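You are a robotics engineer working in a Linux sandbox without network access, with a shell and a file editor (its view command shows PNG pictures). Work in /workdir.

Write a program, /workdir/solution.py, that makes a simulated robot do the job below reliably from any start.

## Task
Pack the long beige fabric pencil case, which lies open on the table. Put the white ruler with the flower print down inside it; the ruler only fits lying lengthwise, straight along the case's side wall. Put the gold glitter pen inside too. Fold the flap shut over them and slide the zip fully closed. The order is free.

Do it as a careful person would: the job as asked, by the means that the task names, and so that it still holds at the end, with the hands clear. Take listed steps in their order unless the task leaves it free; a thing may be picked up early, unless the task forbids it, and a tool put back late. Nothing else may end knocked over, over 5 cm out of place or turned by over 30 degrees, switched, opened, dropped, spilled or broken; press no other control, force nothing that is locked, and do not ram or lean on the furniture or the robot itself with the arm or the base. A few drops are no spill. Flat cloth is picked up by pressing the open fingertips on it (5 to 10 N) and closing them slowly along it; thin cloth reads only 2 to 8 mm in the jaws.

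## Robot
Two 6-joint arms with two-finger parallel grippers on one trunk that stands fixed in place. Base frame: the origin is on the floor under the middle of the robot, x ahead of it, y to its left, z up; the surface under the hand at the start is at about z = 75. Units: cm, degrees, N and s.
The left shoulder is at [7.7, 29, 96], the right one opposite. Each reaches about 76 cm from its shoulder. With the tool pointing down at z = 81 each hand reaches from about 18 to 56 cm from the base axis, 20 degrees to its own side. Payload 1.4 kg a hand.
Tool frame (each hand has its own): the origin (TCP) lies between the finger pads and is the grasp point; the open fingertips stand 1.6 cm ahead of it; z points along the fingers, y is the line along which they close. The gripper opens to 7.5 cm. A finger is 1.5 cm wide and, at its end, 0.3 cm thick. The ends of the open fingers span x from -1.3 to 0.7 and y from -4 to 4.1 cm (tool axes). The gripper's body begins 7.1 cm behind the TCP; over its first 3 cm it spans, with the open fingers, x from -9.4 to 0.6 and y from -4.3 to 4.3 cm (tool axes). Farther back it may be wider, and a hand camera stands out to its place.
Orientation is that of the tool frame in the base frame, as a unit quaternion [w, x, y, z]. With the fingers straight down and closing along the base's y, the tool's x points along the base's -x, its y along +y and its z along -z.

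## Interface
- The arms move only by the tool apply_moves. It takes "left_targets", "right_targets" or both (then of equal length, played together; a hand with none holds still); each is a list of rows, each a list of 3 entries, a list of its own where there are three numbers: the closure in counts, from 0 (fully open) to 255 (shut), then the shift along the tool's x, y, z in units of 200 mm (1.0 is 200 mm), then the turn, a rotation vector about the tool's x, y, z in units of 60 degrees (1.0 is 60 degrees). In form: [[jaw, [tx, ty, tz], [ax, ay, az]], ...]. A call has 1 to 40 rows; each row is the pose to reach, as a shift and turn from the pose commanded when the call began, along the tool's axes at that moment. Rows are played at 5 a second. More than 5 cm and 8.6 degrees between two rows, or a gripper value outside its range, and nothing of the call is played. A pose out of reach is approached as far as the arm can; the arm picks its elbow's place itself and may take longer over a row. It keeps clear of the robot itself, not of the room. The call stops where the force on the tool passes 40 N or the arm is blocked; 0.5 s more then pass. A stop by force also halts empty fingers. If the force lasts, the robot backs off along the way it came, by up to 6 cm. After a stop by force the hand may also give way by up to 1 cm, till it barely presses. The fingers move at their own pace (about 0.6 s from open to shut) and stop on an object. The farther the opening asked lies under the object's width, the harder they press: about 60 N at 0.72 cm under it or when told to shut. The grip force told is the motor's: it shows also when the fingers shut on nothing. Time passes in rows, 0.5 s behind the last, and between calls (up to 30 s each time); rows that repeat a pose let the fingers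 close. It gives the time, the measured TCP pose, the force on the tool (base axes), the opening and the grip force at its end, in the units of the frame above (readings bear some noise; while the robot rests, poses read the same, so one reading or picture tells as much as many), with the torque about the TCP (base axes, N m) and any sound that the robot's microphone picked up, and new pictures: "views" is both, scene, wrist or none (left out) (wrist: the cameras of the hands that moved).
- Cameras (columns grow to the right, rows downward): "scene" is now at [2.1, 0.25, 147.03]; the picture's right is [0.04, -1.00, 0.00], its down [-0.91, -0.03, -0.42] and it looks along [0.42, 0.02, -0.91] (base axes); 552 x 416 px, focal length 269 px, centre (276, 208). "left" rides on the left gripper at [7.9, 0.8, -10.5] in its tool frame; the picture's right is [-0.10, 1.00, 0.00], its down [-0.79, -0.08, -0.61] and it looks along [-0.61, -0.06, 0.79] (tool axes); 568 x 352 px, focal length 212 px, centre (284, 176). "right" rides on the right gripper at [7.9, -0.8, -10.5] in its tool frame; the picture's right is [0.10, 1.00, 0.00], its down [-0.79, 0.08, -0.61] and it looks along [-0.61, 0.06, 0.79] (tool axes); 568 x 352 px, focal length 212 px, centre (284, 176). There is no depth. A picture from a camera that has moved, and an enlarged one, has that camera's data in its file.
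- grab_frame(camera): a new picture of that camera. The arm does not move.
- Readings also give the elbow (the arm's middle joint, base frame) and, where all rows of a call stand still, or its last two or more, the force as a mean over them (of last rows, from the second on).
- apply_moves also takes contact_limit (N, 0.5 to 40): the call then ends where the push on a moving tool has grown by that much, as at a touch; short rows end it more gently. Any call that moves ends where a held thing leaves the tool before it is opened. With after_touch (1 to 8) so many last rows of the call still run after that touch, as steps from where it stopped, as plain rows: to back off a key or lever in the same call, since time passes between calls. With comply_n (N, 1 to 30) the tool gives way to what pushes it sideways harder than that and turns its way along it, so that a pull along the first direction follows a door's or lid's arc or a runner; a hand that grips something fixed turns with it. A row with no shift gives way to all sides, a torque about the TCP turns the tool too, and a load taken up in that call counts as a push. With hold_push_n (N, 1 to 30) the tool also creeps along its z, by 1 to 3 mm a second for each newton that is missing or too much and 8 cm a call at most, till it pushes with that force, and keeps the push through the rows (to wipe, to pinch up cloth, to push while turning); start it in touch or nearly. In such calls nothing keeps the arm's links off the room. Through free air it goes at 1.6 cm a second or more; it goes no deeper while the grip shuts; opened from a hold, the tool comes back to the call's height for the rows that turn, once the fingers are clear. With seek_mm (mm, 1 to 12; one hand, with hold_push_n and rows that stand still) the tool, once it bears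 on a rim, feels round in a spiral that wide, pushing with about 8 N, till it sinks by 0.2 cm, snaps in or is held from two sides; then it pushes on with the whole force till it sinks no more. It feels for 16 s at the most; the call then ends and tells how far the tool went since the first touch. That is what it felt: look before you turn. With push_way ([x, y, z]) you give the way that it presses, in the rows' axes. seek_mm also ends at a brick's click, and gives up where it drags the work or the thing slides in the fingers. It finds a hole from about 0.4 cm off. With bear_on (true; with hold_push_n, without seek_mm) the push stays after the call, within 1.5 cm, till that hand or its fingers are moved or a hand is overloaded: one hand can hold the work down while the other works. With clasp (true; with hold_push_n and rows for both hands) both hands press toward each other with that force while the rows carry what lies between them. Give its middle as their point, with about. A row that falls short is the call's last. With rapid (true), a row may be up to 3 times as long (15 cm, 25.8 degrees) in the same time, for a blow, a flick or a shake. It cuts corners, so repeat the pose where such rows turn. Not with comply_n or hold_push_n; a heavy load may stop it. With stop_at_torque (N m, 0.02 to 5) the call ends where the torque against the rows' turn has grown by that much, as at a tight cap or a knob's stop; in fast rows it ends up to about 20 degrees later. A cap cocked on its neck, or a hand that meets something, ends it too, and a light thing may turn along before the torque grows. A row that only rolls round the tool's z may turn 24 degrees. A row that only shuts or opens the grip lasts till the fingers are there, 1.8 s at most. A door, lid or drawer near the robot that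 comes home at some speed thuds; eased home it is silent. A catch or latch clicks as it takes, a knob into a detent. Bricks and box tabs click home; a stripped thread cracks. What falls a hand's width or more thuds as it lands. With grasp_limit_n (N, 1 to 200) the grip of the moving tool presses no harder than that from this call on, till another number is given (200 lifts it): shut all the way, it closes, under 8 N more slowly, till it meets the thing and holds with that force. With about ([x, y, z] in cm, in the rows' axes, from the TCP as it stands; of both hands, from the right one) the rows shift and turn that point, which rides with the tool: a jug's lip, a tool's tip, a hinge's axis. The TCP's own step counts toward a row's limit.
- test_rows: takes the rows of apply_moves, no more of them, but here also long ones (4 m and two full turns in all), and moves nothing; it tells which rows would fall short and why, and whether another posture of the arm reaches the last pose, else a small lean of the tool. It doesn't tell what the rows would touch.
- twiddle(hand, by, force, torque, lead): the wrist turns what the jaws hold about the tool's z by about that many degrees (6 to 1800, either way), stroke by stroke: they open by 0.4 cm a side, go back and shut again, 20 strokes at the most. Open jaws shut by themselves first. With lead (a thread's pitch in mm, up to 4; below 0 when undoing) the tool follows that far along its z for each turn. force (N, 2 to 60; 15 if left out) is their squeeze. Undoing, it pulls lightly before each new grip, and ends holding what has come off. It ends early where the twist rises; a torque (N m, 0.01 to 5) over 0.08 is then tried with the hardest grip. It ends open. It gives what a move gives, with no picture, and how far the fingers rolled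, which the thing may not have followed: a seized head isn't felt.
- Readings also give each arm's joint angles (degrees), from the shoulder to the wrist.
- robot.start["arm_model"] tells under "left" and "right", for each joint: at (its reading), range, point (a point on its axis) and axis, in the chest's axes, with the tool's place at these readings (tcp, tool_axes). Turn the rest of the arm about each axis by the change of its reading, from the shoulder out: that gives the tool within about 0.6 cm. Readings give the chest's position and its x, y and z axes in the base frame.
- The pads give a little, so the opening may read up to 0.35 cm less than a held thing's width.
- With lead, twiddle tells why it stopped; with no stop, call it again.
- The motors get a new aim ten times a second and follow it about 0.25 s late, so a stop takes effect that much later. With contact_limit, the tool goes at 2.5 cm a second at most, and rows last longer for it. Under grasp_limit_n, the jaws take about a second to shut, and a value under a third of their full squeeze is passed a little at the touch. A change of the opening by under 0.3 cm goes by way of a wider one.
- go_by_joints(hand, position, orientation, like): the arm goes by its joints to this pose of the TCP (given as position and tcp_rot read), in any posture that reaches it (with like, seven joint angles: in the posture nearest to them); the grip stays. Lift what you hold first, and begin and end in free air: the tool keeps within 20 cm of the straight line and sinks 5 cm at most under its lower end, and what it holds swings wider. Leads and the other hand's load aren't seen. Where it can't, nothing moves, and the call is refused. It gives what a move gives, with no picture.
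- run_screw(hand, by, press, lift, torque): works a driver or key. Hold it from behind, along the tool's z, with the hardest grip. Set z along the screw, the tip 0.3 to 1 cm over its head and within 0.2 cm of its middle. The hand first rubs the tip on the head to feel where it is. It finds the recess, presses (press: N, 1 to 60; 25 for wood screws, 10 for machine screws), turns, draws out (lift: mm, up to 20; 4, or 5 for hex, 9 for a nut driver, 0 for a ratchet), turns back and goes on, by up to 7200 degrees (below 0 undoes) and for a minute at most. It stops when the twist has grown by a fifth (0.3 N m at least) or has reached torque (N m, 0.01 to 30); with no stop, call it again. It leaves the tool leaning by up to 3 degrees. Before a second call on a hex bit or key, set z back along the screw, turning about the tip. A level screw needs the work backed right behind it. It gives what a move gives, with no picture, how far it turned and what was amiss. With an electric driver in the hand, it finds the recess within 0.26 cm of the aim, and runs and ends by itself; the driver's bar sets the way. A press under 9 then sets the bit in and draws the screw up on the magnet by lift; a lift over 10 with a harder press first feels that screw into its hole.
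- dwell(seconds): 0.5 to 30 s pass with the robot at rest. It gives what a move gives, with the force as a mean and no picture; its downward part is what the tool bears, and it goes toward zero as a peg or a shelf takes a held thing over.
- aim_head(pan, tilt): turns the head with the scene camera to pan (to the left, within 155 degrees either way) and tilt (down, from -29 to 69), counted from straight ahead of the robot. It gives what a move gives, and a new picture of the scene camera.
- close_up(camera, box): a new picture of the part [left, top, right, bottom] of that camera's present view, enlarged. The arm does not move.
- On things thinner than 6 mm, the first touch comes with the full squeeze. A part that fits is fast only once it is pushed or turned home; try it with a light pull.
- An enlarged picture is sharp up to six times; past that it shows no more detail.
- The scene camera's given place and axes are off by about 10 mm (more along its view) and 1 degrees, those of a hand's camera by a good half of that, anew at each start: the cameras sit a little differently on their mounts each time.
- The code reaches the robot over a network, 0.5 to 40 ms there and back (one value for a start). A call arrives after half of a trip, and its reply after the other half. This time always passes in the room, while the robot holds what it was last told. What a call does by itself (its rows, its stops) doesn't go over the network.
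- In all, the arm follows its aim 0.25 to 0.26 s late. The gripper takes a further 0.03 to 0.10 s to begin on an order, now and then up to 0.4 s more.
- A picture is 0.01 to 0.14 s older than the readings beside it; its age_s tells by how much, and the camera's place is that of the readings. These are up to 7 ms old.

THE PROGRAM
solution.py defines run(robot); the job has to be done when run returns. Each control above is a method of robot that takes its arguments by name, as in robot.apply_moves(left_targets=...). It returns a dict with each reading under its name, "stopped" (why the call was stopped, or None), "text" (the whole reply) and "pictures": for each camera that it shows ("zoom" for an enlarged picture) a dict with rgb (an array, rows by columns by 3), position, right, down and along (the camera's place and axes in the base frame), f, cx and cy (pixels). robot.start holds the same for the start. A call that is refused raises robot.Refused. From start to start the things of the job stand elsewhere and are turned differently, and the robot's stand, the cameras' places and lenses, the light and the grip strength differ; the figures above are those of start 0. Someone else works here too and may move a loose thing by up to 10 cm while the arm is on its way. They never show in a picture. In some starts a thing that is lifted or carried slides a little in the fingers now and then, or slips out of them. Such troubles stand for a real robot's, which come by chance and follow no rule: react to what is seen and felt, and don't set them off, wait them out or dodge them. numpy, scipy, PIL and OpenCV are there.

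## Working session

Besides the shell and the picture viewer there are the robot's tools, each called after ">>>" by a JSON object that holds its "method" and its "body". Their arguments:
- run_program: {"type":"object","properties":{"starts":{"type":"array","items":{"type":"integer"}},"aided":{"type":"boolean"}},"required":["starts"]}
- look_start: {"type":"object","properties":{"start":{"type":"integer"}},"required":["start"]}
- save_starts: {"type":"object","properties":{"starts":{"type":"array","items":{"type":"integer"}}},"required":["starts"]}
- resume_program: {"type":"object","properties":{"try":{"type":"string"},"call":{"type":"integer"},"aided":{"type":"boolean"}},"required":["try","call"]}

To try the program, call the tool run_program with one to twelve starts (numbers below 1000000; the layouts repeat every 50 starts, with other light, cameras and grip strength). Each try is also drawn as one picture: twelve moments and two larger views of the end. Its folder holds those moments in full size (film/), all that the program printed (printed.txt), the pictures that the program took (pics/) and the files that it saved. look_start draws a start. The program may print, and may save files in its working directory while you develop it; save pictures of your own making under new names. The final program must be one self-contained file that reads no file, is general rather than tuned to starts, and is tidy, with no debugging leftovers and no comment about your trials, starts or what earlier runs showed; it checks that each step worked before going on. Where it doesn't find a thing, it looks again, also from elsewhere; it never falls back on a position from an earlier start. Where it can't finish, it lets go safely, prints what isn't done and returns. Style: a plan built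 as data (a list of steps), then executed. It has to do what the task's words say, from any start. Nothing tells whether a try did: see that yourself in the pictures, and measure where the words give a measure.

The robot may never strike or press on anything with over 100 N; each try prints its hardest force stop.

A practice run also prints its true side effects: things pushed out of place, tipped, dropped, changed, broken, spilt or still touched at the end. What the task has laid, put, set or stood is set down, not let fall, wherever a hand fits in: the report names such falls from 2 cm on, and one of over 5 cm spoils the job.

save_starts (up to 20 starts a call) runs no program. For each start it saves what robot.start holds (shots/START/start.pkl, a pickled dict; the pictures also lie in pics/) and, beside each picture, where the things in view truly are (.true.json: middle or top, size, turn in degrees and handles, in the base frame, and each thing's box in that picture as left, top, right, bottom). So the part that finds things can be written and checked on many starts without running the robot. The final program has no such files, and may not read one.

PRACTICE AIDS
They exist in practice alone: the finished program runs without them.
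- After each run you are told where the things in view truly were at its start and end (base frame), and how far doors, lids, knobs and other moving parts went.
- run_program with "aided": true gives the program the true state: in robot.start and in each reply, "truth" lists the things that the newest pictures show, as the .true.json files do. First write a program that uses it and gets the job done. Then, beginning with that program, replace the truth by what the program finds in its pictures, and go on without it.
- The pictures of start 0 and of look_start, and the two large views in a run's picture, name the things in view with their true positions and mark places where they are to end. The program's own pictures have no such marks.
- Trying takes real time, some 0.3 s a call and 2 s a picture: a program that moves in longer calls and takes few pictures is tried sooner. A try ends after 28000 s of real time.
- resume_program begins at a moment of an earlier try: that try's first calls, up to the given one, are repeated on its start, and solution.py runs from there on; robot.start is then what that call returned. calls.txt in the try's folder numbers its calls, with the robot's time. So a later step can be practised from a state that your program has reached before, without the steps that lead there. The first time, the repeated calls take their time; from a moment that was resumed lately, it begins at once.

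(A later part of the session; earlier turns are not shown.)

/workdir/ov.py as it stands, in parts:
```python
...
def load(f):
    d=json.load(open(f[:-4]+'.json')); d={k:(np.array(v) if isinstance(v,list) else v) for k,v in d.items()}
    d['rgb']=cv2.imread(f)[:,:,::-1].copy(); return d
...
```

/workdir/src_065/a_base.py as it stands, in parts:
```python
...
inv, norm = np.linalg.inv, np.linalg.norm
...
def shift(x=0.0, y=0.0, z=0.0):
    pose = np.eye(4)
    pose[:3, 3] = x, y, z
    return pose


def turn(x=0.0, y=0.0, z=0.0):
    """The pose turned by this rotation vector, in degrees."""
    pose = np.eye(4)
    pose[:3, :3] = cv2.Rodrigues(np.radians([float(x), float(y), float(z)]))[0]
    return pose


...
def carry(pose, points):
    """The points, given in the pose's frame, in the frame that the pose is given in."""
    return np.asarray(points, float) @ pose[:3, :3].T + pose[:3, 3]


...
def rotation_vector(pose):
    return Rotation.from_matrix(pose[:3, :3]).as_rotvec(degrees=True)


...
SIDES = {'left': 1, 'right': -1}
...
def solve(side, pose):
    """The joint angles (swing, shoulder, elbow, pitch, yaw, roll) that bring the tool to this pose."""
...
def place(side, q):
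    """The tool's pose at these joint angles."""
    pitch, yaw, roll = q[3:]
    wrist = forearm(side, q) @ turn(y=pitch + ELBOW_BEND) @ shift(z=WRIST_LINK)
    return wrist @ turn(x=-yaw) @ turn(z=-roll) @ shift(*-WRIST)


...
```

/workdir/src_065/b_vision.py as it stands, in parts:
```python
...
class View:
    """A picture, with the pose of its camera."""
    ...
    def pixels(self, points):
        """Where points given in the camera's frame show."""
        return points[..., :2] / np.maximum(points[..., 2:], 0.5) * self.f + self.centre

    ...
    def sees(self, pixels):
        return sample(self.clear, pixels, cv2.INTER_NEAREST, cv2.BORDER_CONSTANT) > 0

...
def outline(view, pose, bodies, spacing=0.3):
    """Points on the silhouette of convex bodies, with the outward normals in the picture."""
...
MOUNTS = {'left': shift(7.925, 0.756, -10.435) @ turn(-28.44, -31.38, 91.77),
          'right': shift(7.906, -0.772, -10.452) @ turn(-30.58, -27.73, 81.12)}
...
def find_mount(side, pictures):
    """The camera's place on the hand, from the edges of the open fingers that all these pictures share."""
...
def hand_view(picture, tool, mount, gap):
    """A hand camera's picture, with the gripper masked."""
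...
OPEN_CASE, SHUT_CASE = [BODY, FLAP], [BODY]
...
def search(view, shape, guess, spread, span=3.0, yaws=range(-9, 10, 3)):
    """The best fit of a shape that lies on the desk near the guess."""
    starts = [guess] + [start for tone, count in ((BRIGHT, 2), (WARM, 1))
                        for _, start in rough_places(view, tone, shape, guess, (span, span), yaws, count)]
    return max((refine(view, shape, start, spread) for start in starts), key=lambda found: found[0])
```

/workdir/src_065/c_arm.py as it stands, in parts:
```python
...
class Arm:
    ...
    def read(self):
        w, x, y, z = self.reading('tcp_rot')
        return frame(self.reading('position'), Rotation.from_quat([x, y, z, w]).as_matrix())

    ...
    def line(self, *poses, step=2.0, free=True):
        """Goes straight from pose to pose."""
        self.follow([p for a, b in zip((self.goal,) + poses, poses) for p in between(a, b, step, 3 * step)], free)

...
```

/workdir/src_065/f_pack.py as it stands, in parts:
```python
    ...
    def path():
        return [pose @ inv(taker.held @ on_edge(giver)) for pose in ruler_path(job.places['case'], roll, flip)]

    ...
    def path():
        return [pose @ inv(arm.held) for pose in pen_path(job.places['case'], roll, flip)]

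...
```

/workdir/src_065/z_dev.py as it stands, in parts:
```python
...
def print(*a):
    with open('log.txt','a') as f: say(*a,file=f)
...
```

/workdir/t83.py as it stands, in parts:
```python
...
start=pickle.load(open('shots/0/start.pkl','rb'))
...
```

```bash
cd /workdir && grep -l "calibrate" t*.py ev*.py ba*.py fin*.py 2>/dev/null; ls runs/065_start1441/pics | head -50 | tr '\n' ' '; cat runs/065_start1441/pics/$(ls runs/065_start1441/pics | grep left.json | head -1); echo; cat src/b_vision.py
```

```text
final_038.py
final_046.py
final_051.py
000_left.json 000_left.png 000_right.json 000_right.png 000_scene.json 000_scene.png 004_scene.json 004_scene.png 005_zoom.json 005_zoom.png 006_zoom.json 006_zoom.png 007_zoom.json 007_zoom.png 008_zoom.json 008_zoom.png 009_zoom.json 009_zoom.png 010_zoom.json 010_zoom.png 011_zoom.json 011_zoom.png 014_left.json 014_left.png 016_left.json 016_left.png 018_left.json 018_left.png 021_left.json 021_left.png 024_left.json 024_left.png 028_right.json 028_right.png 030_right.json 030_right.png 033_right.json 033_right.png 035_right.json 035_right.png 037_right.json 037_right.png 043_left.json 043_left.png 046_left.json 046_left.png 059_left.json 059_left.png 091_scene.json 091_scene.png {"position": [21.56, 16.41, 113.44], "right": [0.0997, 0.995, -0.0051], "down": [0.7895, -0.076, 0.609], "along": [0.6055, -0.0648, -0.7932], "f": 211.9, "cx": 284.0, "cy": 176.0, "age_s": 0.034}
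from a_base import *
from scipy.ndimage import gaussian_filter


# ---------------------------------------- fitting shapes to pictures

class View:
    """A picture, with the pose of its camera."""

    def __init__(self, picture, pose=None):
        self.rgb = picture['rgb'].astype(np.float32)
        self.f, self.centre = picture['f'], np.array([picture['cx'], picture['cy']]) - 0.5
        axes = np.array([picture['right'], picture['down'], picture['along']]).T
        self.pose = frame(picture['position'], Rotation.from_matrix(axes).as_matrix()) if pose is None else pose
        self.soft = cv2.GaussianBlur(self.rgb, (0, 0), 0.7)
        self.clear = np.ones(self.rgb.shape[:2], np.uint8)

    def pixels(self, points):
        """Where points given in the camera's frame show."""
        return points[..., :2] / np.maximum(points[..., 2:], 0.5) * self.f + self.centre

    def project(self, points):
        return self.pixels(carry(inv(self.pose), points))

    def hide(self, points, margin=4):
        """Marks what this convex body covers as not to be used."""
        hull = cv2.convexHull(self.project(points).round().astype(np.int32))
        cv2.fillConvexPoly(self.clear, hull, 0)
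        cv2.polylines(self.clear, [hull], True, 0, 2 * margin)

    def hide_balls(self, balls):
        for middle, radius in zip(carry(inv(self.pose), balls[:, :3]), balls[:, 3]):
            if middle[2] > radius:
                size = int(self.f * radius / middle[2])
                cv2.circle(self.clear, self.pixels(middle).astype(int).tolist(), size, 0, -1)

    def sees(self, pixels):
        return sample(self.clear, pixels, cv2.INTER_NEAREST, cv2.BORDER_CONSTANT) > 0

    def likeness(self, shape, pose):
        """How much more each pixel's colour belongs inside the shape's silhouette than around it, from 0 to 1."""
        inside = np.zeros_like(self.clear)
        for body in shape:
            cv2.fillConvexPoly(inside, cv2.convexHull(self.pixels(carry(pose, body)).round().astype(np.int32)), 1)
        depth = cv2.distanceTransform(inside, cv2.DIST_L2, 3) - cv2.distanceTransform(1 - inside, cv2.DIST_L2, 3)
        red, green, blue = np.log(self.soft + 12).transpose(2, 0, 1)
        colour = np.ravel_multi_index(np.int32([(red + green + blue) * 8 / 3 - 20, (red - blue) * 25 + 14,
                                                (red + blue - 2 * green) * 12 + 6]), (25, 40, 12), mode='clip')
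        shares = []
        for zone in (depth > min(2, depth.max() / 3), (depth < -4) & (depth > -28)):
            counts = np.bincount(colour[zone & (self.clear > 0)], minlength=12000).reshape(25, 40, 12)
            shares.append(gaussian_filter(counts / max(counts.sum(), 1), 1.0).ravel() + 2e-5)
        return cv2.GaussianBlur(np.float32(shares[0] / sum(shares))[colour], (0, 0), 0.8)


def slope(image, pixels, normals, width=1.0):
    """How much the image rises over the width against the normals."""
    along, half = normals[..., ::-1] * [1.5, -1.5], width / 2 * normals
    spots = (pixels - along, pixels, pixels + along)
    return sum(sample(image, spot - half) - sample(image, spot + half) for spot in spots) / 3


def sample(image, pixels, how=cv2.INTER_LINEAR, border=cv2.BORDER_REPLICATE):
    grid = np.float32(pixels).reshape(len(pixels), -1, 2)
    return cv2.remap(image, grid, None, how, borderMode=border).reshape(np.shape(pixels)[:-1] + image.shape[2:])


def along_chain(view, pose, chain, spacing):
    """Points on a chain of corners, and the normals to its right in the picture."""
    chain = np.asarray(chain, float)
    lengths = np.r_[0, np.cumsum(norm(np.diff(chain, axis=0), axis=1))]
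    marks = np.arange(spacing / 2, lengths[-1], spacing)
    points, ahead = (np.stack([np.interp(marks + d, lengths, c) for c in chain.T], 1) for d in (0, 0.01))
    way = view.pixels(carry(pose, ahead)) - view.pixels(carry(pose, points))
    return points, unit(way)[:, ::-1] * [1, -1]


def outline(view, pose, bodies, spacing=0.3):
    """Points on the silhouette of convex bodies, with the outward normals in the picture."""
    corners = [np.float32(view.pixels(carry(pose, body))) for body in bodies]
    orders = [cv2.convexHull(c, returnPoints=False).ravel() for c in corners]
    points, normals = [], []
    for k, (body, order) in enumerate(zip(bodies, orders)):
        p, n = along_chain(view, pose, body[np.r_[order, order[0]]], spacing)
        keep = np.ones(len(p), bool)
        for j in set(range(len(bodies))) - {k}:
            hull = corners[j][orders[j]]
            keep &= [cv2.pointPolygonTest(hull, tuple(u), True) < -1 for u in view.pixels(carry(pose, p)) + 3 * n]
        points.append(p[keep])
        normals.append(n[keep])
    return np.vstack(points), np.vstack(normals)


def fit(view, edges, strength, pose_of, spread, reaches, x=None):
    """Moves a model onto the picture's edges, searching as far as the reaches (pixels), one after the other.

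    pose_of(x) is the model's pose in the camera's frame, with x about zero within spread. edges(pose) gives
    points on its edges with their normals, and strength(pixels, normals) rates an edge there from 0 to 1.
    Returns x, whose last entry is how far the edges bleed outward, and the share of the points that lie on one.
    """
    spread = np.r_[spread, 0.6]
    x = np.zeros(len(spread)) if x is None else x
    for reach in reaches:
        pose, steps = pose_of(x[:-1]), np.arange(-reach - 0.5, reach + 0.6, 0.5)
        points, normals = edges(pose)
        base = view.pixels(carry(pose, points)) + x[-1] * normals
        seen = view.sees(base)
        if seen.sum() < 12:
            return x, 0.0
        points, normals = points[seen], normals[seen]
        profile = strength(base[seen, None] + steps[:, None] * normals[:, None], normals[:, None])

        def across(x):
            return (view.pixels(carry(pose_of(x[:-1]), points)) * normals).sum(1) + x[-1]

        middle = profile[:, 1:-1]
        peaks = np.where((middle >= profile[:, :-2]) & (middle > profile[:, 2:]), middle, 0)
        rows, peak = np.arange(len(points)), (peaks * np.exp(-(steps[1:-1] / reach) ** 2)).argmax(1)
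        a, b, c = (profile[rows, peak + k] for k in range(3))
        found = across(x) + steps[peak + 1] + np.clip(0.25 * (a - c) / np.minimum(a - 2 * b + c, -1e-6), -0.25, 0.25)
        trust = np.clip(3 * peaks[rows, peak] - 0.3, 0, 1)
        jacobian = np.stack([(across(x + 1e-3 * d) - across(x)) / 1e-3 for d in np.eye(len(x))], 1)
        for _ in range(3):
            miss = found - across(x)
            weight = trust / (1 + (miss / (0.3 + 0.3 * reach)) ** 2) / (2 + 0.1 * reach ** 2)
            x = x + np.linalg.solve(jacobian.T * weight @ jacobian + np.diag(spread ** -2.0),
                                    jacobian.T @ (weight * miss) - x / spread ** 2)
    return x, float(np.mean(trust * (abs(found - across(x)) < 1.0 + view.f / 500)))


MOUNTS = {'left': shift(7.925, 0.756, -10.435) @ turn(-28.44, -31.38, 91.77),
          'right': shift(7.906, -0.772, -10.452) @ turn(-30.58, -27.73, 81.12)}
FINGER = np.array([[-4.47, 0, -4.2], [-0.84, 0, 1.21], [-0.05, 0, 1.5], [0.5, 0.15, 1.72], [0.5, 0.32, 1.55],
                   [0.5, 0.81, -1.1], [0.5, 2.2, -4.45]])


def finger(sign, gap):
    """The outline of a finger as its hand's camera sees it, in the tool's frame."""
    return (FINGER + [0, gap / 2, 0]) * [1, sign, 1]


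def find_mount(side, pictures):
    """The camera's place on the hand, from the edges of the open fingers that all these pictures share."""
    views = [View(picture) for picture in pictures]
    logs = [np.log(cv2.GaussianBlur(v.rgb, (0, 0), 0.8) + 15) for v in views]

    def strength(pixels, normals):
        slopes = [norm(sample(log, pixels + normals / 2) - sample(log, pixels - normals / 2), axis=-1) for log in logs]
        return np.mean([s / (s + 0.1) for s in slopes], axis=0)

    def edges(pose):
        chains = [along_chain(views[0], pose, finger(sign, 7.5)[::sign], 0.2) for sign in (1, -1)]
        return [np.vstack(part) for part in zip(*chains)]

    points, normals = edges(inv(MOUNTS[side]))
    shifts = np.mgrid[-12:13, -12:13, -16:17:4].reshape(3, -1).T / 10
    scores = strength(views[0].pixels(carry(inv(MOUNTS[side]), points[::2]) - shifts[:, None]), normals[::2]).mean(1)
    rough = MOUNTS[side] @ shift(*shifts[scores.argmax()])

    def mount(x):
        return rough @ shift(*x[:3]) @ turn(*x[3:6])

    x, quality = fit(views[0], edges, strength, lambda x: inv(mount(x)), [0.5] * 3 + [0.4] * 3, (4, 3, 2, 2, 1.5))
    return mount(x), quality


def fingers(gap):
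    return np.vstack([finger(sign, gap) for sign in (1, -1)])


def hand_view(picture, tool, mount, gap):
    """A hand camera's picture, with the gripper masked."""
    view = View(picture, tool @ mount)
    for sign in (1, -1):
        root = [[0.5, sign * (gap / 2 + 3.0), -6.0], [-4.5, sign * gap / 2, -6.0]]
        view.hide(carry(tool, np.vstack([finger(sign, gap), root])))
    view.clear[max(int(view.project(carry(tool, [0.6, 0, -5.0]))[1]), 0):] = 0
    return view


def prism(xs, section):
    """The points of a cross-section (y, z) at each of the xs."""
    return np.array([[x, y, z] for x in xs for y, z in section])


def rounded(half_width, half_height, middle, power=2.0, count=20):
    """An oval cross-section about this height; a higher power makes it more square."""
    angles = np.linspace(0, 2 * np.pi, count, endpoint=False)
    ring = np.stack([np.cos(angles), np.sin(angles)], 1)
    return ring / (abs(ring) ** power).sum(1, keepdims=True) ** (1 / power) * [half_width, half_height] + [0, middle]


# A shape is a list of convex bodies, each given by its corners.
BODY = np.vstack([prism((-9.2, 9.2), rounded(2.39, 2.05, 2.02, 3.6)),
                  prism((-7.7, 7.7), rounded(2.44, 2.09, 2.02, 3.6))])
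FLAP = prism((-7.92, 7.92), [(-2.62, 2.67), (-3.32, 3.33), (-3.97, 4.76)])
SKIN = np.vstack([prism(np.linspace(-9.2, 9.2, 47), rounded(2.39, 2.05, 2.02, 3.6, 40)),
                  prism(np.linspace(-7.9, 7.9, 40), FLAP[:3, 1:])])  # points all over the open case
RULER = prism((-8.2, 8.2), [(-1.55, 0), (1.55, 0), (1.55, 0.2), (-1.55, 0.2)])
CASE_TOP, PEN_RADIUS = 4.05, 0.55
BARREL = prism((-6.1, 6.1), rounded(PEN_RADIUS, PEN_RADIUS, PEN_RADIUS, count=12))
PEN_ENDS = prism((-7.45, 7.45), rounded(0.24, 0.24, PEN_RADIUS, count=8))
OPEN_CASE, SHUT_CASE = [BODY, FLAP], [BODY]
SHAPES = {'case': [OPEN_CASE, SHUT_CASE], 'ruler': [[RULER]], 'pen': [[BARREL, PEN_ENDS]]}
CORNERS = {name: np.vstack(shapes[0]) for name, shapes in SHAPES.items()}
# Tones that tell things from dark ground, from white ground and from the case's fabric.
BRIGHT, WARM, BLUE = np.float32([(1.5, 0, -0.5), (2.8, 0, -2.7), (-0.5, 0, 1.5)])


def rough_places(view, tone, shape, guess, span, yaws, count, cell=0.2):
    """The best matches (score, place) of the shape, on the desk within span (x, y) of the guess and turned by a yaw.

    A match has more of the tone (weights for red, green and blue) inside its outline than outside.
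    """
    height = DESK + np.vstack(shape)[:, 2].mean()
    rim = int(15 / cell)
    nx, ny = (int(s / cell) + rim for s in span)
    grid = np.mgrid[-nx:nx + 1, -ny:ny + 1].transpose(1, 2, 0) * cell + guess[:2, 3]
    pixels = view.project(np.dstack([grid, np.full(grid.shape[:2], height)]))
    from_above = cv2.GaussianBlur(sample(view.soft, pixels) @ tone, (0, 0), 1.0)
    slopes = np.stack(np.gradient(from_above), -1) * view.sees(pixels)[..., None]
    slopes = cv2.GaussianBlur(np.float32(slopes / (norm(slopes, axis=-1, keepdims=True) + 6)), (0, 0), 0.2 / cell)
    eye, maps = view.pose[:3, 3], []

    def on_level(pixels):
        rays = np.c_[(pixels - view.centre) / view.f, np.ones(len(pixels))] @ view.pose[:3, :3].T
        return (eye + rays * (height - eye[2]) / np.minimum(rays[:, 2:], -1e-3))[:, :2]

    for yaw in yaws:
        pose = inv(view.pose) @ guess @ turn(z=yaw)
        points, normals = outline(view, pose, shape, 0.7)
        pixels = view.pixels(carry(pose, points))
        spots = on_level(pixels)
        tangents = on_level(pixels + 0.1 * normals[:, ::-1] * [1, -1]) - spots
        inward = unit(tangents)[:, ::-1] * [1, -1]
        inward *= -np.sign((inward * (on_level(pixels + 0.1 * normals) - spots)).sum(1, keepdims=True))
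        cells = np.clip(np.round((spots - guess[:2, 3]) / cell).astype(int) + rim, 0, 2 * rim)
        maps.append(sum(slopes[i:i + 2 * (nx - rim) + 1, j:j + 2 * (ny - rim) + 1] @ np.float32(n)
                        for (i, j), n in zip(cells, inward)) / len(cells))
    maps, places, near = np.array(maps), [], int(1.5 / cell)
    for _ in range(count):
        k, i, j = np.unravel_index(maps.argmax(), maps.shape)
        pose = shift((i - nx + rim) * cell, (j - ny + rim) * cell) @ guess @ turn(z=yaws[k])
        places.append((float(maps[k, i, j]), pose))
        alike = np.cos(np.radians(np.subtract(yaws, yaws[k]))) > 0.9
        maps[alike, max(i - near, 0):i + near, max(j - near, 0):j + near] = -1
    return places


def match(view, shape, pose_of, spread, reach=16):
    """Fits the shape first to where its colours end, then to the sharp edges. Returns x and the quality."""
    def by_colour(pixels, normals):
        return slope(likeness, pixels, normals, 3.0)

    def by_step(pixels, normals):
        middle = pixels[:, [pixels.shape[1] // 2]]
        step = slope(view.soft, middle, normals, 5.0)
        rise = (slope(view.soft, pixels, normals) * step).sum(-1) / (norm(step, axis=-1) + 1e-3)
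        return rise / (abs(rise) + 6) * np.clip(2 * slope(likeness, middle, normals, 6.0) + 0.2, 0, 1)

    def edges(pose):
        return outline(view, pose, shape)

    x = np.zeros(len(spread) + 1)
    for reaches in ((reach, reach, 0.7 * reach), (0.7 * reach, reach / 2, 6, 4, 3, 3)):
        likeness = view.likeness(shape, pose_of(x[:-1]))
        x, _ = fit(view, edges, by_colour, pose_of, spread, reaches, x)
    return fit(view, edges, by_step, pose_of, spread, (2.5, 2, 2), x)


def refine(view, shape, guess, spread, reach=12):
    """Fits the shape's pose, which may shift and turn from the guess by the spread. Returns quality and pose."""
    def moved(x):
        return guess @ shift(*x[:3]) @ turn(*x[3:6])

    x, quality = match(view, shape, lambda x: inv(view.pose) @ moved(x), spread, reach)
    return quality, moved(x)


def search(view, shape, guess, spread, span=3.0, yaws=range(-9, 10, 3)):
    """The best fit of a shape that lies on the desk near the guess."""
    starts = [guess] + [start for tone, count in ((BRIGHT, 2), (WARM, 1))
                        for _, start in rough_places(view, tone, shape, guess, (span, span), yaws, count)]
    return max((refine(view, shape, start, spread) for start in starts), key=lambda found: found[0])
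```

```bash
cd /workdir && cat lg.py; python - <<'E'
import glob,re,numpy as np
rows=[]
for f in sorted(glob.glob('runs/0[4-6]*/log.txt')):
    s=open(f).read()
    c=[l for l in s.split('\n') if l.startswith('calibration')]
    m=re.search(r'gripped.*?err\(tool\) \[(.*?)\] \| case \[(.*?)\] (-?\d+)',s)
    if len(c)<2 or not m: continue
    res=np.array(re.search(r'res \[(.*?)\]',c[-1]).group(1).split(),float)
    e=np.array(m.group(2).split(),float); t=np.array(m.group(1).split(),float)
    rows.append((f[5:-8],np.hypot(*e[:2]),res.max(),np.sort(res)[-2],e[:2],int(m.group(3)),t,'second hand missed' in s))
print(len(rows)); E=np.array([r[1] for r in rows]); print(np.percentile(E,[50,75,90,95,99,100]))
for r in sorted(rows,key=lambda r:-r[1])[:22]: print(r)
print('missed'); 
for r in rows:
    if r[-1]: print(r)
R=np.array([r[2] for r in rows]); print(np.percentile(R,[50,75,90,95,99,100]))
E
```

```text
import sys,re
for d in sys.argv[2:]:
    print('==',d)
    for l in open(d+'/log.txt'):
        if re.search(sys.argv[1],l):
            l=re.sub(r'\s+',' ',l); l=re.sub(r'\[ ','[',l); l=re.sub(r' \]',']',l); l=re.sub(r'(\d\.\d\d)\d+',r'\1',l); print(l[:210])
159
[1.11413644 1.34859154 1.64534165 2.0728377  2.23759226 2.2451726 ]
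('056_start79', np.float64(2.2451725991557976), np.float64(2.6), np.float64(1.2), array([-0.98, -2.02]), -1, array([-1.48, -2.57, -0.76]), False)
('045_start529', np.float64(2.245105788153422), np.float64(1.5), np.float64(1.5), array([-1.18, -1.91]), -2, array([-1.35, -2.74, -0.68]), False)
('057_start29', np.float64(2.2321514285549715), np.float64(1.2), np.float64(1.1), array([-0.81, -2.08]), -1, array([-1.65, -2.46, -0.66]), False)
('055_start29', np.float64(2.2073740054644118), np.float64(1.3), np.float64(1.2), array([-0.89, -2.02]), -1, array([-1.59, -2.56, -0.66]), False)
('059_start1460', np.float64(2.167071757002984), np.float64(1.8), np.float64(1.4), array([-2.01, -0.81]), 4, array([ 0.61,  0.8 , -0.35]), False)
('048_start5', np.float64(2.155411793602327), np.float64(1.7), np.float64(1.5), array([-2.13, -0.33]), 0, array([ 0.96,  2.36, -0.2 ]), False)
('058_start1429', np.float64(2.138597671372528), np.float64(2.0), np.float64(0.8), array([-0.9 , -1.94]), -2, array([-1.43, -2.31, -0.65]), False)
('049_start5', np.float64(2.1242645786248002), np.float64(1.1), np.float64(1.1), array([-2.09, -0.38]), -1, array([ 1.13,  2.34, -0.21]), False)
('040_start355', np.float64(2.0671236053995417), np.float64(1.3), np.float64(1.2), array([-2.03, -0.39]), -1, array([-1.08, -2.33, -0.51]), False)
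('065_start1410', np.float64(2.0155644370746373), np.float64(1.0), np.float64(0.9), array([-1.96, -0.47]), 4, array([ 0.25,  0.89, -0.36]), False)
('058_start1405', np.float64(1.955326059765992), np.float64(1.6), np.float64(0.8), array([-1.92, -0.37]), -1, array([-0.93, -2.35, -0.31]), False)
('043_start536', np.float64(1.9184629264074926), np.float64(0.9), np.float64(0.9), array([0.74, 1.77]), 0, array([ 1.36, -0.64, -0.37]), False)
('042_start549', np.float64(1.8109942020890073), np.float64(1.1), np.float64(0.9), array([-0.06,  1.81]), 1, array([-0.04,  1.81, -0.5 ]), False)
('040_start386', np.float64(1.76207264322445), np.float64(2.7), np.float64(1.3), array([0.8 , 1.57]), -1, array([ 1.34, -0.42, -0.3 ]), False)
('041_start436', np.float64(1.7235138525698015), np.float64(1.2), np.float64(1.1), array([0.56, 1.63]), -1, array([ 1.32, -0.64, -0.37]), False)
('060_start1447', np.float64(1.7022925717983968), np.float64(1.7), np.float64(1.6), array([ 1.67, -0.33]), 2, array([-1.57, -0.24, -0.59]), False)
('040_start370', np.float64(1.6311039206623223), np.float64(1.7), np.float64(1.7), array([-1.41,  0.82]), 8, array([-0.85, -0.93, -0.26]), False)
('060_start1431', np.float64(1.6260688792299052), np.float64(4.2), np.float64(0.8), array([1.04, 1.25]), 2, array([ 0.68,  0.76, -0.29]), False)
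('058_start1441', np.float64(1.6227445886522007), np.float64(5.4), np.float64(1.6), array([-1.58,  0.37]), 2, array([-1.03,  0.56, -0.08]), False)
('043_start547', np.float64(1.620493751916372), np.float64(1.5), np.float64(1.2), array([ 1.62, -0.04]), 2, array([ 1.46, -0.03, -0.46]), False)
('041_start486', np.float64(1.6140012391568972), np.float64(2.0), np.float64(1.0), array([0.57, 1.51]), -1, array([ 1.25, -0.61, -0.54]), False)
('061_start1436', np.float64(1.5976545308670458), np.float64(2.5), np.float64(2.3), array([0.55, 1.5 ]), -1, array([ 1.34, -0.52, -0.45]), False)
missed
('056_start91', np.float64(0.6767569726275452), np.float64(3.6), np.float64(2.7), array([-0.64, -0.22]), 1, array([-0.22,  0.46, -0.2 ]), True)
('059_start1476', np.float64(0.9391485505499116), np.float64(2.5), np.float64(2.0), array([-0.42,  0.84]), 1, array([-0.76, -0.01, -0.17]), True)
('065_start1441', np.float64(1.523450031999737), np.float64(5.7), np.float64(1.4), array([-1.47,  0.4 ]), 2, array([-0.85,  0.5 , -0.1 ]), True)
[1.8   2.6   3.6   4.31  5.226 5.7  ]
```

```bash
cd /workdir && cat > cal.py <<'E'
import sys,glob,json,re,pickle,os
sys.path.insert(0,'src')
from d_find import *
import d_find
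from PIL import Image
np.set_printoptions(precision=2,suppress=True,linewidth=170)
def pic(f):
    p=json.load(open(f[:-4]+'.json')); p['rgb']=np.array(Image.open(f).convert('RGB')); return p
def shots(d):
    fs=sorted((f for f in glob.glob(d+'/pics/*.png') if re.search('left|right',f) and '/000_' not in f),key=lambda f:int(os.path.basename(f).split('_')[0]))[:10]
    out=[]
    for f in fs:
        side='left' if 'left' in f else 'right'; p=pic(f); out.append((side,solve(side,View(p).pose@inv(MOUNTS[side])),p))
    return out
def true_case(d):
    for l in pickle.load(open(d+'/log.pkl','rb')):
        c=l.get('truth',{}).get('pencil case')
        if c: return shift(*c['centre'])@turn(z=c['yaw'])@shift(z=-2)
def draw(view,shape,pose):
    rel=inv(view.pose)@pose; P,n=outline(view,rel,shape,.4); u=view.pixels(carry(rel,P)); im=view.rgb.astype(np.uint8)[:,:,::-1].copy()
    for p,k,o in zip(u,n,view.sees(u)):
        if o: cv2.line(im,tuple((p*16).astype(int)),tuple(((p+k*2.5)*16).astype(int)),(0,255,0),1,cv2.LINE_AA,4)
    return im
if __name__=='__main__':
    d=sys.argv[1]; S=shots(d); C=true_case(d)
    l=[l for l in open(d+'/log.txt') if l.startswith('calibration')]
    x=np.array(re.search(r'\[(.*?)\]',l[0]).group(1).split(),float); off={'left':x[:6],'right':x[6:12]}
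    M={s:find_mount(s,[p for a,_,p in S if a==s])[0] for s in SIDES}
    ims=[]
    for side,q,p in S:
        tool=place(side,q+off[side]); v=hand_view(p,tool,M[side],7.5)
        ql,pose=search(v,OPEN_CASE,C,[2,2,1,3,3,4],3); e=inv(C)@pose
        print(side,q,round(ql,2),e[:3,3],rotation_vector(e)); ims.append(draw(v,OPEN_CASE,pose)[:260,70:500])
    ims+=[0*ims[0]]*2
    cv2.imwrite('m.png',np.vstack([np.hstack(ims[k:k+3]) for k in range(0,12,3)]))
E
python cal.py runs/065_start1441; grep -h calibration runs/0*_start{41,91,541,1441}/log.txt
```

```text
left [ -46.21   40.38   79.54   48.74   31.89 -106.8 ] 0.99 [ 0.67 -0.07  0.06] [ 0.5   0.52 -1.93]
left [-27.41  16.65 117.51  12.15   0.56 -93.09] 0.98 [ 0.54 -0.13 -0.23] [ 0.1   0.94 -1.19]
left [ -9.45  51.55  54.9   67.91 -29.37 -78.94] 0.98 [ 0.66 -0.3  -0.01] [-0.42 -0.2  -1.43]
left [-30.64  43.32  63.66  60.38   7.75  29.4 ] 0.9 [ 0.7  -0.27 -0.09] [ 2.05  2.27 -0.31]
left [ -0.07  34.63 103.29  22.36 -44.12  98.14] 0.99 [ 0.88 -0.28  0.11] [ 0.42 -0.4  -1.43]
right [ 40.35  29.7   98.31  18.93  -7.49 -98.18] 0.78 [ 1.59 -0.61 -0.65] [-2.07 -0.64 -1.52]
right [ 34.47  46.48  60.56  51.94   3.7  -35.12] 0.91 [ 1.03 -0.15  0.24] [ 1.06 -2.26 -2.87]
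right [ 60.85  61.25  55.47  53.46 -45.98  63.7 ] 0.98 [ 0.64 -0.7  -0.22] [-0.29  0.48 -1.27]
right [36.   44.99 64.17 49.85  3.26 83.59] 0.99 [ 0.81 -0.11  0.43] [ 2.34  0.63 -0.92]
right [ 56.61  38.86  94.52  18.17 -36.3  102.92] 0.99 [ 0.72 -1.16  0.68] [ 3.58  0.73 -0.94]
calibration [-0.3  0.3 -0.4 -0.4 -1.9  1.1 -2.1  0.6  2.1  2.5  0.4 -0.6  0.5 -0.  -1.3] q [0.91 0.96 0.98 0.88 0.99 0.87 0.89 0.96 0.99 1.  ] res [0.5 0.7 0.5 3.1 1.8 1.  4.4 1.5 0.9 2.6]
calibration [-0.9  0.3 -0.5 -0.2 -1.9  1.1 -2.3  1.1  0.8  4.5  0.2 -1.3  1.  -0.4 -1.9] q [0.91 0.97 0.98 0.87 0.99 0.87 0.96 0.95 0.98 1.  ] res [0.6 0.7 0.5 1.1 1.4 0.8 1.2 0.7 1.  1.8]
calibration [ 0.1  0.1 -0.1 -0.7 -1.1  0.2 -1.2  2.7 -1.7  4.4 -0.8 -1.9  0.1 -1.9 -1.2] q [0.98 0.96 0.93 0.97 0.94 0.93 0.99 0.93 0.95 1.  ] res [0.6 0.5 2.7 0.5 1.  3.5 2.7 0.7 0.5 2.7]
calibration [-0.2  0.   0.1 -1.1 -1.2  0.4 -1.6  3.2 -3.   5.8 -0.6 -1.7  0.5 -2.  -1.3] q [0.98 0.97 0.94 0.98 0.95 0.94 0.99 0.94 0.95 1.  ] res [0.3 0.4 0.3 0.3 0.8 3.6 2.7 0.5 0.5 2.3]
calibration [-0.2  0.1  0.1 -0.9 -1.3 -0.4 -1.9  1.9 -1.4  3.2 -0.1 -1.2  0.8 -2.2 -1.6] q [0.99 0.94 0.92 0.91 0.97 0.92 0.9  0.88 0.91 0.88] res [0.6 0.7 0.8 0.5 0.7 6.6 1.4 5.2 3.1 5.2]
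calibration [-0.5  0.1  0.  -1.  -1.3 -0.2 -3.3  1.1 -0.3  3.4  1.6  0.1  1.2 -2.3 -1.8] q [0.99 0.94 0.92 0.92 0.97 0.79 0.91 0.83 0.92 1.  ] res [0.8 0.7 0.7 0.4 0.4 2.  2.3 2.4 3.  2.1]
calibration [ 0.2  0.2 -0.1 -0.5 -1.3 -0.6 -1.6  1.9 -1.5  3.2 -0.  -1.6  0.5 -2.3 -1.9] q [0.99 0.94 0.91 0.91 0.96 0.88 0.93 0.87 0.92 0.84] res [1.  0.8 1.6 0.8 1.4 6.8 1.9 4.6 3.1 4. ]
calibration [-0.2  0.1  0.1 -1.1 -1.4  0.2 -3.2  1.1 -0.3  2.7  1.1  0.1  1.  -2.2 -1.3] q [0.99 0.94 0.92 0.94 0.96 0.63 0.92 0.77 0.95 1.  ] res [0.6 0.7 0.5 0.2 0.3 0.2 2.4 1.4 1.7 2.4]
calibration [ 0.2  0.1  0.2 -1.  -1.3 -0.3 -1.6  1.9 -1.   2.4 -0.2 -1.2  0.5 -2.1 -1.4] q [0.99 0.94 0.92 0.9  0.96 0.88 0.94 0.86 0.94 0.86] res [0.6 0.7 0.4 0.4 1.1 5.7 1.7 4.4 3.5 5.5]
calibration [-0.2  0.1  0.1 -1.1 -1.4 -0.1 -3.4  0.9  0.2  2.1  1.6  1.   1.  -2.2 -1.5] q [0.99 0.94 0.93 0.92 0.96 0.71 0.94 0.74 0.98 1.  ] res [1.  0.6 0.5 0.2 0.8 0.4 2.  0.8 1.1 2.4]
calibration [-0.2  0.2  0.  -1.  -1.4  0.4 -1.9  2.  -1.5  3.3 -1.1 -1.1  1.  -2.3 -1.1] q [0.99 0.93 0.94 0.92 0.97 0.91 0.94 0.84 0.94 0.86] res [0.7 0.7 0.4 0.3 0.6 6.5 2.  4.5 3.5 3.4]
calibration [-0.3  0.2 -0.1 -0.9 -1.7  0.1 -3.1  1.2 -0.1  3.1  0.9  0.1  1.2 -2.3 -1.5] q [0.99 0.93 0.94 0.95 0.98 0.45 0.93 0.85 0.96 1.  ] res [1.  0.6 0.4 0.7 0.6 0.1 2.5 2.9 1.4 2. ]
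calibration [-0.6  0.2 -0.4 -0.4 -1.8  0.2 -1.9 -0.1  2.7  2.6 -0.3 -0.8  2.2  0.8 -1.4] q [0.99 0.96 0.99 0.92 0.99 0.8  0.91 0.97 0.99 0.99] res [0.5 0.6 0.3 0.9 0.9 4.3 1.6 2.3 0.6 2.9]
calibration [-1.1  0.2 -0.5 -0.2 -1.8  0.  -2.6  0.7  1.9  3.4 -0.1 -1.   2.8  0.6 -2.3] q [0.99 0.97 0.99 0.92 0.99 0.73 0.92 0.99 1.   0.99] res [0.9 0.8 0.4 1.1 0.8 0.3 5.4 1.2 1.  1.6]
calibration [-0.4  0.2 -0.4 -0.1 -1.8  0.1 -1.9 -0.   2.6  2.3 -0.1 -0.5  1.9  0.8 -1.4] q [1.   0.98 0.98 0.89 0.99 0.8  0.9  0.97 0.98 0.99] res [0.6 0.8 0.4 0.8 0.6 4.7 1.3 2.  1.  2.8]
calibration [-1.1  0.1 -0.2 -0.4 -1.8  0.1 -2.6  0.6  2.   3.2  0.2 -0.8  2.7  0.6 -2.1] q [1.   0.98 0.98 0.89 0.99 0.72 0.93 0.98 0.99 1.  ] res [0.6 0.7 0.3 0.8 0.6 0.3 5.7 1.3 1.  1.4]
```

View /workdir/m.png

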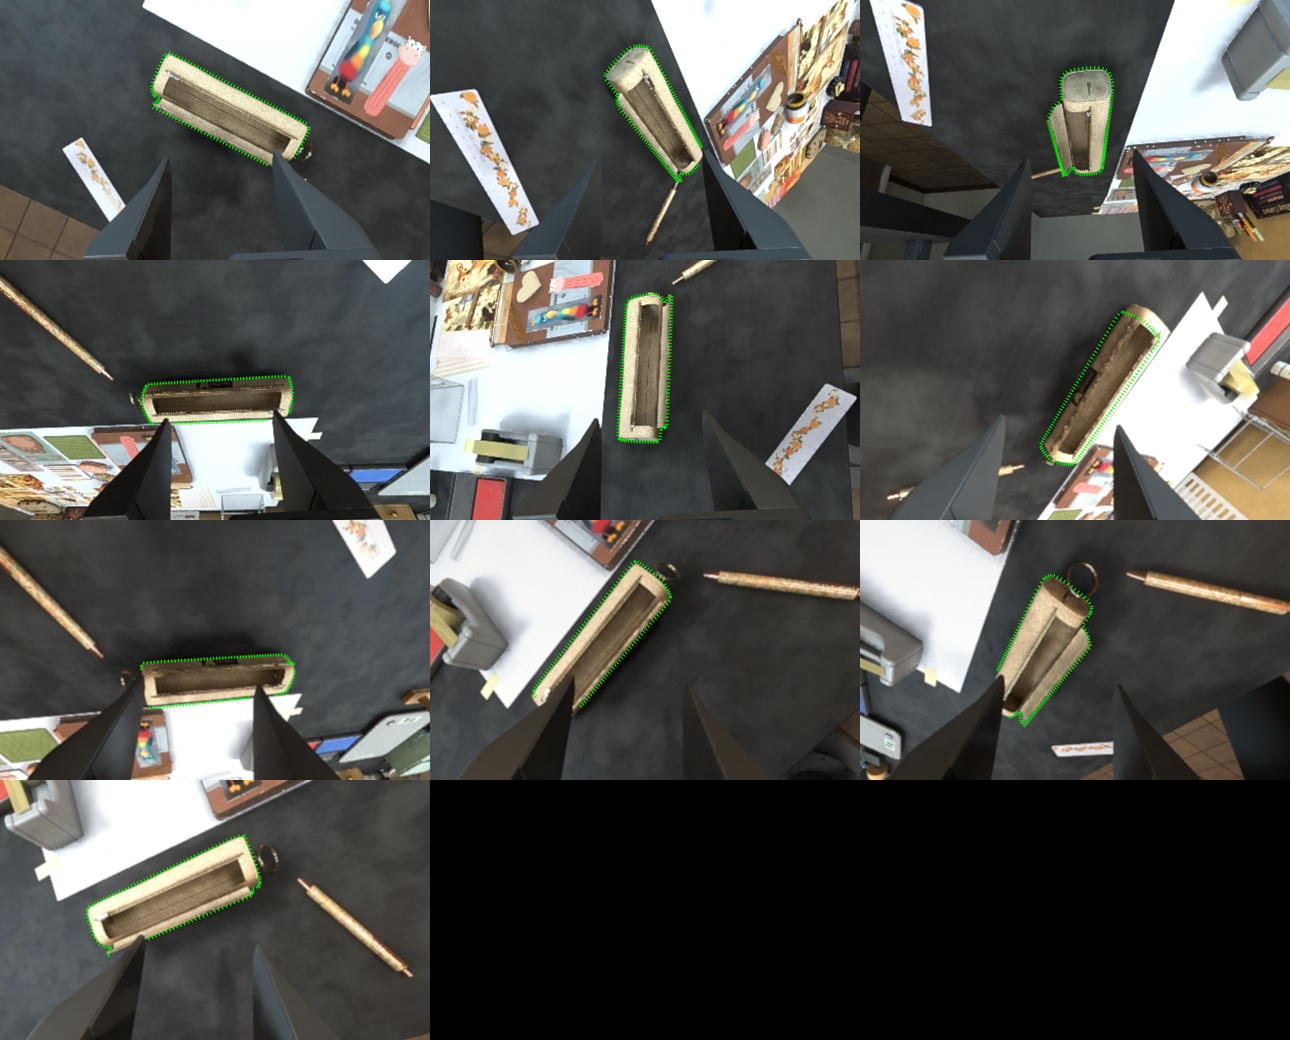

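```bash
cd /workdir && cat t83.py; cat lay.py | head -30; python lg.py 'meeting|met |taken|Trying|>>' runs/058_start1441 runs/056_start91 runs/059_start1476 | head -40; python - <<'E'
import glob,re,numpy as np,collections
seen={}
for f in sorted(glob.glob('runs/0[5-6]*/log.txt')):
    s=open(f).read(); m=re.search(r'meeting (\S+) \[(.*?)\] \[(.*?)\] room (\S+)',s)
    if m: seen[int(re.search(r'start(\d+)',f).group(1))%50]=(round(float(m.group(1))),m.group(2),m.group(3),round(float(m.group(4))))
print(len(seen)); print(collections.Counter(v[1].split()[0] for v in seen.values()))
E
```

```text
import sys; sys.path.insert(0,'/workdir'); import numpy as np, time, multiprocessing as mp
src=open('/workdir/solution.py').read()
for a in sys.argv[2:]:
    x,y=a.split('=>'); assert x in src; src=src.replace(x,y)
exec(src)
from laytab import LAY
start=pickle.load(open('shots/0/start.pkl','rb'))
class R: pass
r=R(); r.start=start
out=[]
def print(*a): out.append(' '.join(str(x) for x in a))
def one(k):
    L=LAY[k]; job=Job(r); job.places={n:shift(x,y,75)@turn(z=w) for n,(x,y,w) in zip(('ruler','case','pen'),L)}; out.clear()
    x=-7.3; low=20
    try:
        while x<8:
            d,e,h,_=plan_stretch(job,x); x=e-0.2; low=min(low,d.rating,h.rating)
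    except Trouble: out.append('a a !!'); low=-99
    f=stations(job, job.arms, UPRIGHT, [(0, -1, 1.2), (0, -1, 8.5), (0, -1, 4)], PRESS)
    s=' | '.join(' '.join(o.split()[2:]) or o for o in out).replace('left','L').replace('right','R').replace('lean ','').replace('holder','H').replace(' cam','').replace('-0 ','0 ')
    return low,f"{k} {L[1]} F{max([q.rating for q in f],default=-99):.0f} "+s.replace('hold ','').replace('room ','')
with mp.Pool() as p: res=p.map(one,range(50))
say(sorted(round(x[0]) for x in res))
for low,s in sorted(res)[:int(sys.argv[1])]: say(s)
import json,numpy as np
def layout(s):
    T={}
    for c in ['scene','left','right']:
        for t in json.load(open(f'/workdir/shots/{s%50}/pics/000_{c}.true.json'))['things']:
            if 'top' not in t: T[t['name']]=t
    return {k:(np.array(T[n]['centre']),T[n]['yaw']+d) for k,n,d in [('case','pencil case',0),('ruler','floral ruler',90),('pen','glitter pen',0)]}
== runs/058_start1441
meeting 14.16 [37. 6. 83.5] [-35. 9. 24.] room 10.54 
 >> stopped in row 7 (left hand): the held thing left the tool; the commanded pose is now the measured one [] 
Trying to put the ruler into the case: the left arm stopped short: stopped in row 7 (left hand): the held thing left the tool; the commanded pose is now the measured one 
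meeting 14.14 [37. 6. 83.5] [-35. 9. 24.] room 10.35 
 [128s] met l gap 3.03 miss [-0.1 0.15 -0.07] | ruler in case [-2.4 -17.8 8.5] z[5.6 11.4] yaw -58 tilt 35 err(tool) [-0.71 0.76 -0.69] | case [-1.56 0.43 0.] 0 t0 flap 110.0 zip 16.0 
 [132s] taken r gap 0.07 miss [0.05 -0.13 -0.26] | ruler in case [-2.4 -17.8 8.5] z[5.2 11.9] yaw -58 tilt 38 err(tool) [-0.38 1. 0.9] | case [-1.56 0.43 0.] 0 t0 flap 110.0 zip 16.0 
Trying to put the ruler into the case: the ruler does not go in 
meeting 13.25 [37. 0. 87.] [-57. 14. 7.] room 9.98 
 >> stopped in row 7 (left hand): the held thing left the tool; the commanded pose is now the measured one [] 
Trying to put the ruler into the case: the left arm stopped short: stopped in row 7 (left hand): the held thing left the tool; the commanded pose is now the measured one 
meeting 13.25 [37. 0. 87.] [-57. 14. 7.] room 9.98 
 [230s] met l gap 3.03 miss [0.12 0.08 0.04] | ruler in case [3.7 -17.6 12.] z[8.7 15.3] yaw -68 tilt 57 err(tool) [-0.21 0.55 -0.84] | case [-1.58 0.38 0.] 0 t0 flap 110.0 
 [234s] taken r gap 0.07 miss [-0.1 -0.06 -0.18] | ruler in case [3.7 -17.6 12.] z[8.6 15.4] yaw -68 tilt 58 err(tool) [-0.14 1.02 0.48] | case [-1.58 0.38 0.] 0 t0 flap 110.0 
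Trying to put the ruler into the case: the ruler does not go in 
meeting 9.83 [37. -30. 83.5] [33. -6. -19.] room 13.28 
 [295s] met r gap 3.01 miss [-0.05 -0.03 -0.05] | ruler in case [33.77 -15.31 9.1] z[8. 10.3] yaw 70 tilt 33 err(tool) [-1.87 2.28 0.87] | case [-1.61 0.37 0.] 0 t0 flap 110.0 
 [300s] taken l gap 0.14 miss [0.08 -0.13 -0.01] | ruler in case [33.77 -15.31 9.1] z[8.1 10.2] yaw 70 tilt 33 err(tool) [-2.25 0.93 -1.87] | case [-1.61 0.37 0.] 0 t0 flap 110.0 
== runs/056_start91
meeting 14.93 [37. 12. 83.5] [-47. 6. 25.] room 11.32 
 [91s] met l gap 2.99 miss [-0.06 0.05 -0.06] | ruler in case [-7.6 -18.4 8.7] z[5.5 11.9] yaw -55 tilt 47 err(tool) [0.19 0.31 -0.44] | case [-0.64 -0.22 0.] 1 t0 flap 110.0 zip 16.0 
Trying to put the ruler into the case: the second hand missed the ruler 
meeting 14.54 [37. 6. 87.] [-57. 14. 7.] room 10.47 
 [152s] met l gap 3.02 miss [-0.06 -0.05 0.03] | ruler in case [-1.5 -18.4 12.2] z[8.9 15.6] yaw -69 tilt 58 err(tool) [0.35 0.24 -0.37] | case [-0.65 -0.21 0.] -0 t0 flap 110.0 zip 16.0 
 >> stopped in row 1 (left hand): the held thing left the tool; the commanded pose is now the measured one [] 
 [158s] taken r gap 0.10 miss [-0. -0.01 -0.] | ruler in case [-0.8 -18.4 11.9] z[8.8 15.1] yaw -72 tilt 58 err(tool) [0.4 -0.5 -0.04] | case [-0.65 -0.21 0.] -0 t0 flap 110.0 zip 16.0 
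 >> stopped in row 1 (right hand): the held thing left the tool; the commanded pose is now the measured one [] 
== runs/059_start1476
meeting 11.27 [37. 24. 83.5] [-47. 6. 25.] room 10.65 
 >> stopped in row 7 (left hand): the held thing left the tool; the commanded pose is now the measured one [] 
Trying to put the ruler into the case: the left arm stopped short: stopped in row 7 (left hand): the held thing left the tool; the commanded pose is now the measured one 
meeting 11.40 [37. 24. 83.5] [-33. -6. 19.] room 10.40 
 [129s] met l gap 3.03 miss [0.03 0.19 0.04] | ruler in case [-10.06 -15.77 8.8] z[7.8 9.8] yaw -62 tilt 33 err(tool) [-0.98 -0.2 -0.02] | case [-0.41 0.85 -0.] -0 t0 flap 110.0 zip 16.0 
Trying to put the ruler into the case: the second hand missed the ruler 
meeting 10.99 [37. 30. 83.5] [-33. -6. 19.] room 15.15 
 [192s] met l gap 3.00 miss [-0.07 0.48 -0.25] | ruler in case [-16.38 -16.77 8.5] z[7.5 9.6] yaw -61 tilt 33 err(tool) [-0.95 -0.12 -0.04] | case [-0.41 0.85 -0.] -0 t0 flap 110.0 zip 16.0 
 [196s] taken r gap 0.11 miss [-0.08 0.13 -0.11] | ruler in case [-16.38 -16.77 8.5] z[7.5 9.5] yaw -61 tilt 33 err(tool) [-1.02 0.04 -0.05] | case [-0.41 0.85 -0.] -0 t0 flap 110.0 zip 16.0 
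Trying to put the pen into the case: dropped on purpose 
The pen fell at the opening of the case and is not on the desk: it is taken to be inside. 
49
Counter({'37.': 36, '42.': 12, '47.': 1})
```

```bash
cd /workdir && python lg.py 'load|over|\] in |sight case' runs/058_start1441 | head -14; python - <<'E'
import glob,re,numpy as np,collections
np.set_printoptions(precision=2,suppress=True,linewidth=170)
rows=[]
for f in sorted(glob.glob('runs/0[4-6]*/log.txt')):
    L=open(f).read().split('\n')
    for i,l in enumerate(L):
        if '] taken' in l and L[i+1].startswith('  load'):
            m=re.search(r'q (\S+) change \[(.*?)\] \[(.*?)\]',L[i+1])
            nxt=next((x for x in L[i+2:] if 'Trying' in x or 'let go' in x),'')
            ov=next((x for x in L[i+2:i+6] if '] over' in x),'')
            o=re.search(r'ruler in case \[(.*?)\]',ov)
            rows.append((f[5:-8],float(m.group(1)),np.array((m.group(2)+' '+m.group(3)).split(),float),'does not go in' in nxt,np.array(o.group(1).split(),float) if o else np.full(3,np.nan)))
A=np.array([r[2] for r in rows]); print(len(A),A.mean(0),A.std(0),np.percentile(abs(A),95,axis=0))
for r in rows:
    if r[3]: print(*r)
E
```

```text
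== runs/058_start1441
hover (3.5, 2) 10.3 8.8 
 ruler at [37.5 15.3 75.1] in case [-10.3 -17.5 0.1] z[0. 0.2] yaw -33 tilt 0 
 pen at [45.6 -11.4 75.6] in case [16.4 -9.4 0.6] z[0. 1.2] yaw -65 tilt 0 
hover (3.5, 2) 10.0 8.9 
 load l q 0.99 change [-0.03 0.01 0.] [0. -0.11 -0.12] err [0.67 0.79 0.65] 
 load r q 1.00 change [-0.07 0.06 -0.09] [-0.02 0.81 0.3] err [0.66 0.73 1.24] 
 sight case r q 0.92 change [0.34 0.11 0.15] [0.26 -0.59 -2.36] err [-1.9 0.25 -0.13] 
 [142s] over r gap 0.07 miss [0.05 0.08 0.] | ruler in case [-0.5 -2. 7.7] z[4.6 10.7] yaw 37 tilt 106 err(tool) [-1.31 -0.46 1.03] | case [-1.92 0.24 -0.15] 3 t0 flap 110.0 zip 16.0 
 [144s] in r gap 0.07 miss [0.54 0.37 1.41] | ruler in case [0.4 -0.3 5.8] z[3.8 7.8] yaw 11 tilt 107 err(tool) [-1.18 -0.68 0.61] | case [-1.82 0.35 -0.15] 3 t0 flap 110.0 zip 16.0 
 ruler at [54.8 4.5 80.8] in case [0.4 -0.3 5.8] z[3.8 7.8] yaw 11 tilt 107 
 pen at [45.6 -11.4 75.6] in case [16.3 -9.5 0.6] z[0. 1.2] yaw -65 tilt 0 
hover (3.5, 2) 6.0 3.8 
 ruler at [42.8 4.7 75.1] in case [0.2 -12.3 0.1] z[0. 0.2] yaw -29 tilt 0 
150 [-0.09 -0.02 -0.2  -0.02  0.33 -0.01] [0.16 0.11 0.18 0.03 0.45 0.67] [0.37 0.22 0.51 0.06 1.13 1.04]
041_start420 1.0 [ 0.13  0.03 -0.14  0.03  0.58  0.17] True [-0.29 -0.06  7.8 ]
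043_start536 1.0 [-0.1  -0.12 -0.07 -0.02 -0.07 -0.19] True [-0.1  -2.01  7.7 ]
055_start41 1.0 [-0.04 -0.1  -0.09 -0.07  0.87  0.07] True [-0.4 -2.1  7.4]
058_start1441 1.0 [-0.07  0.06 -0.09 -0.02  0.81  0.3 ] True [-0.5 -2.   7.7]
058_start1441 1.0 [-0.1  -0.29 -0.14 -0.03  0.73 -0.3 ] True [ 0.  -1.9  7. ]
065_start1422 1.0 [ 0.13 -0.09 -0.36 -0.03  0.5  -0.5 ] True [0.16 0.25 7.8 ]
065_start1426 0.99 [-0.11 -0.11 -0.45 -0.02  0.34 -0.22] True [-0.17 -2.15  7.2 ]
```

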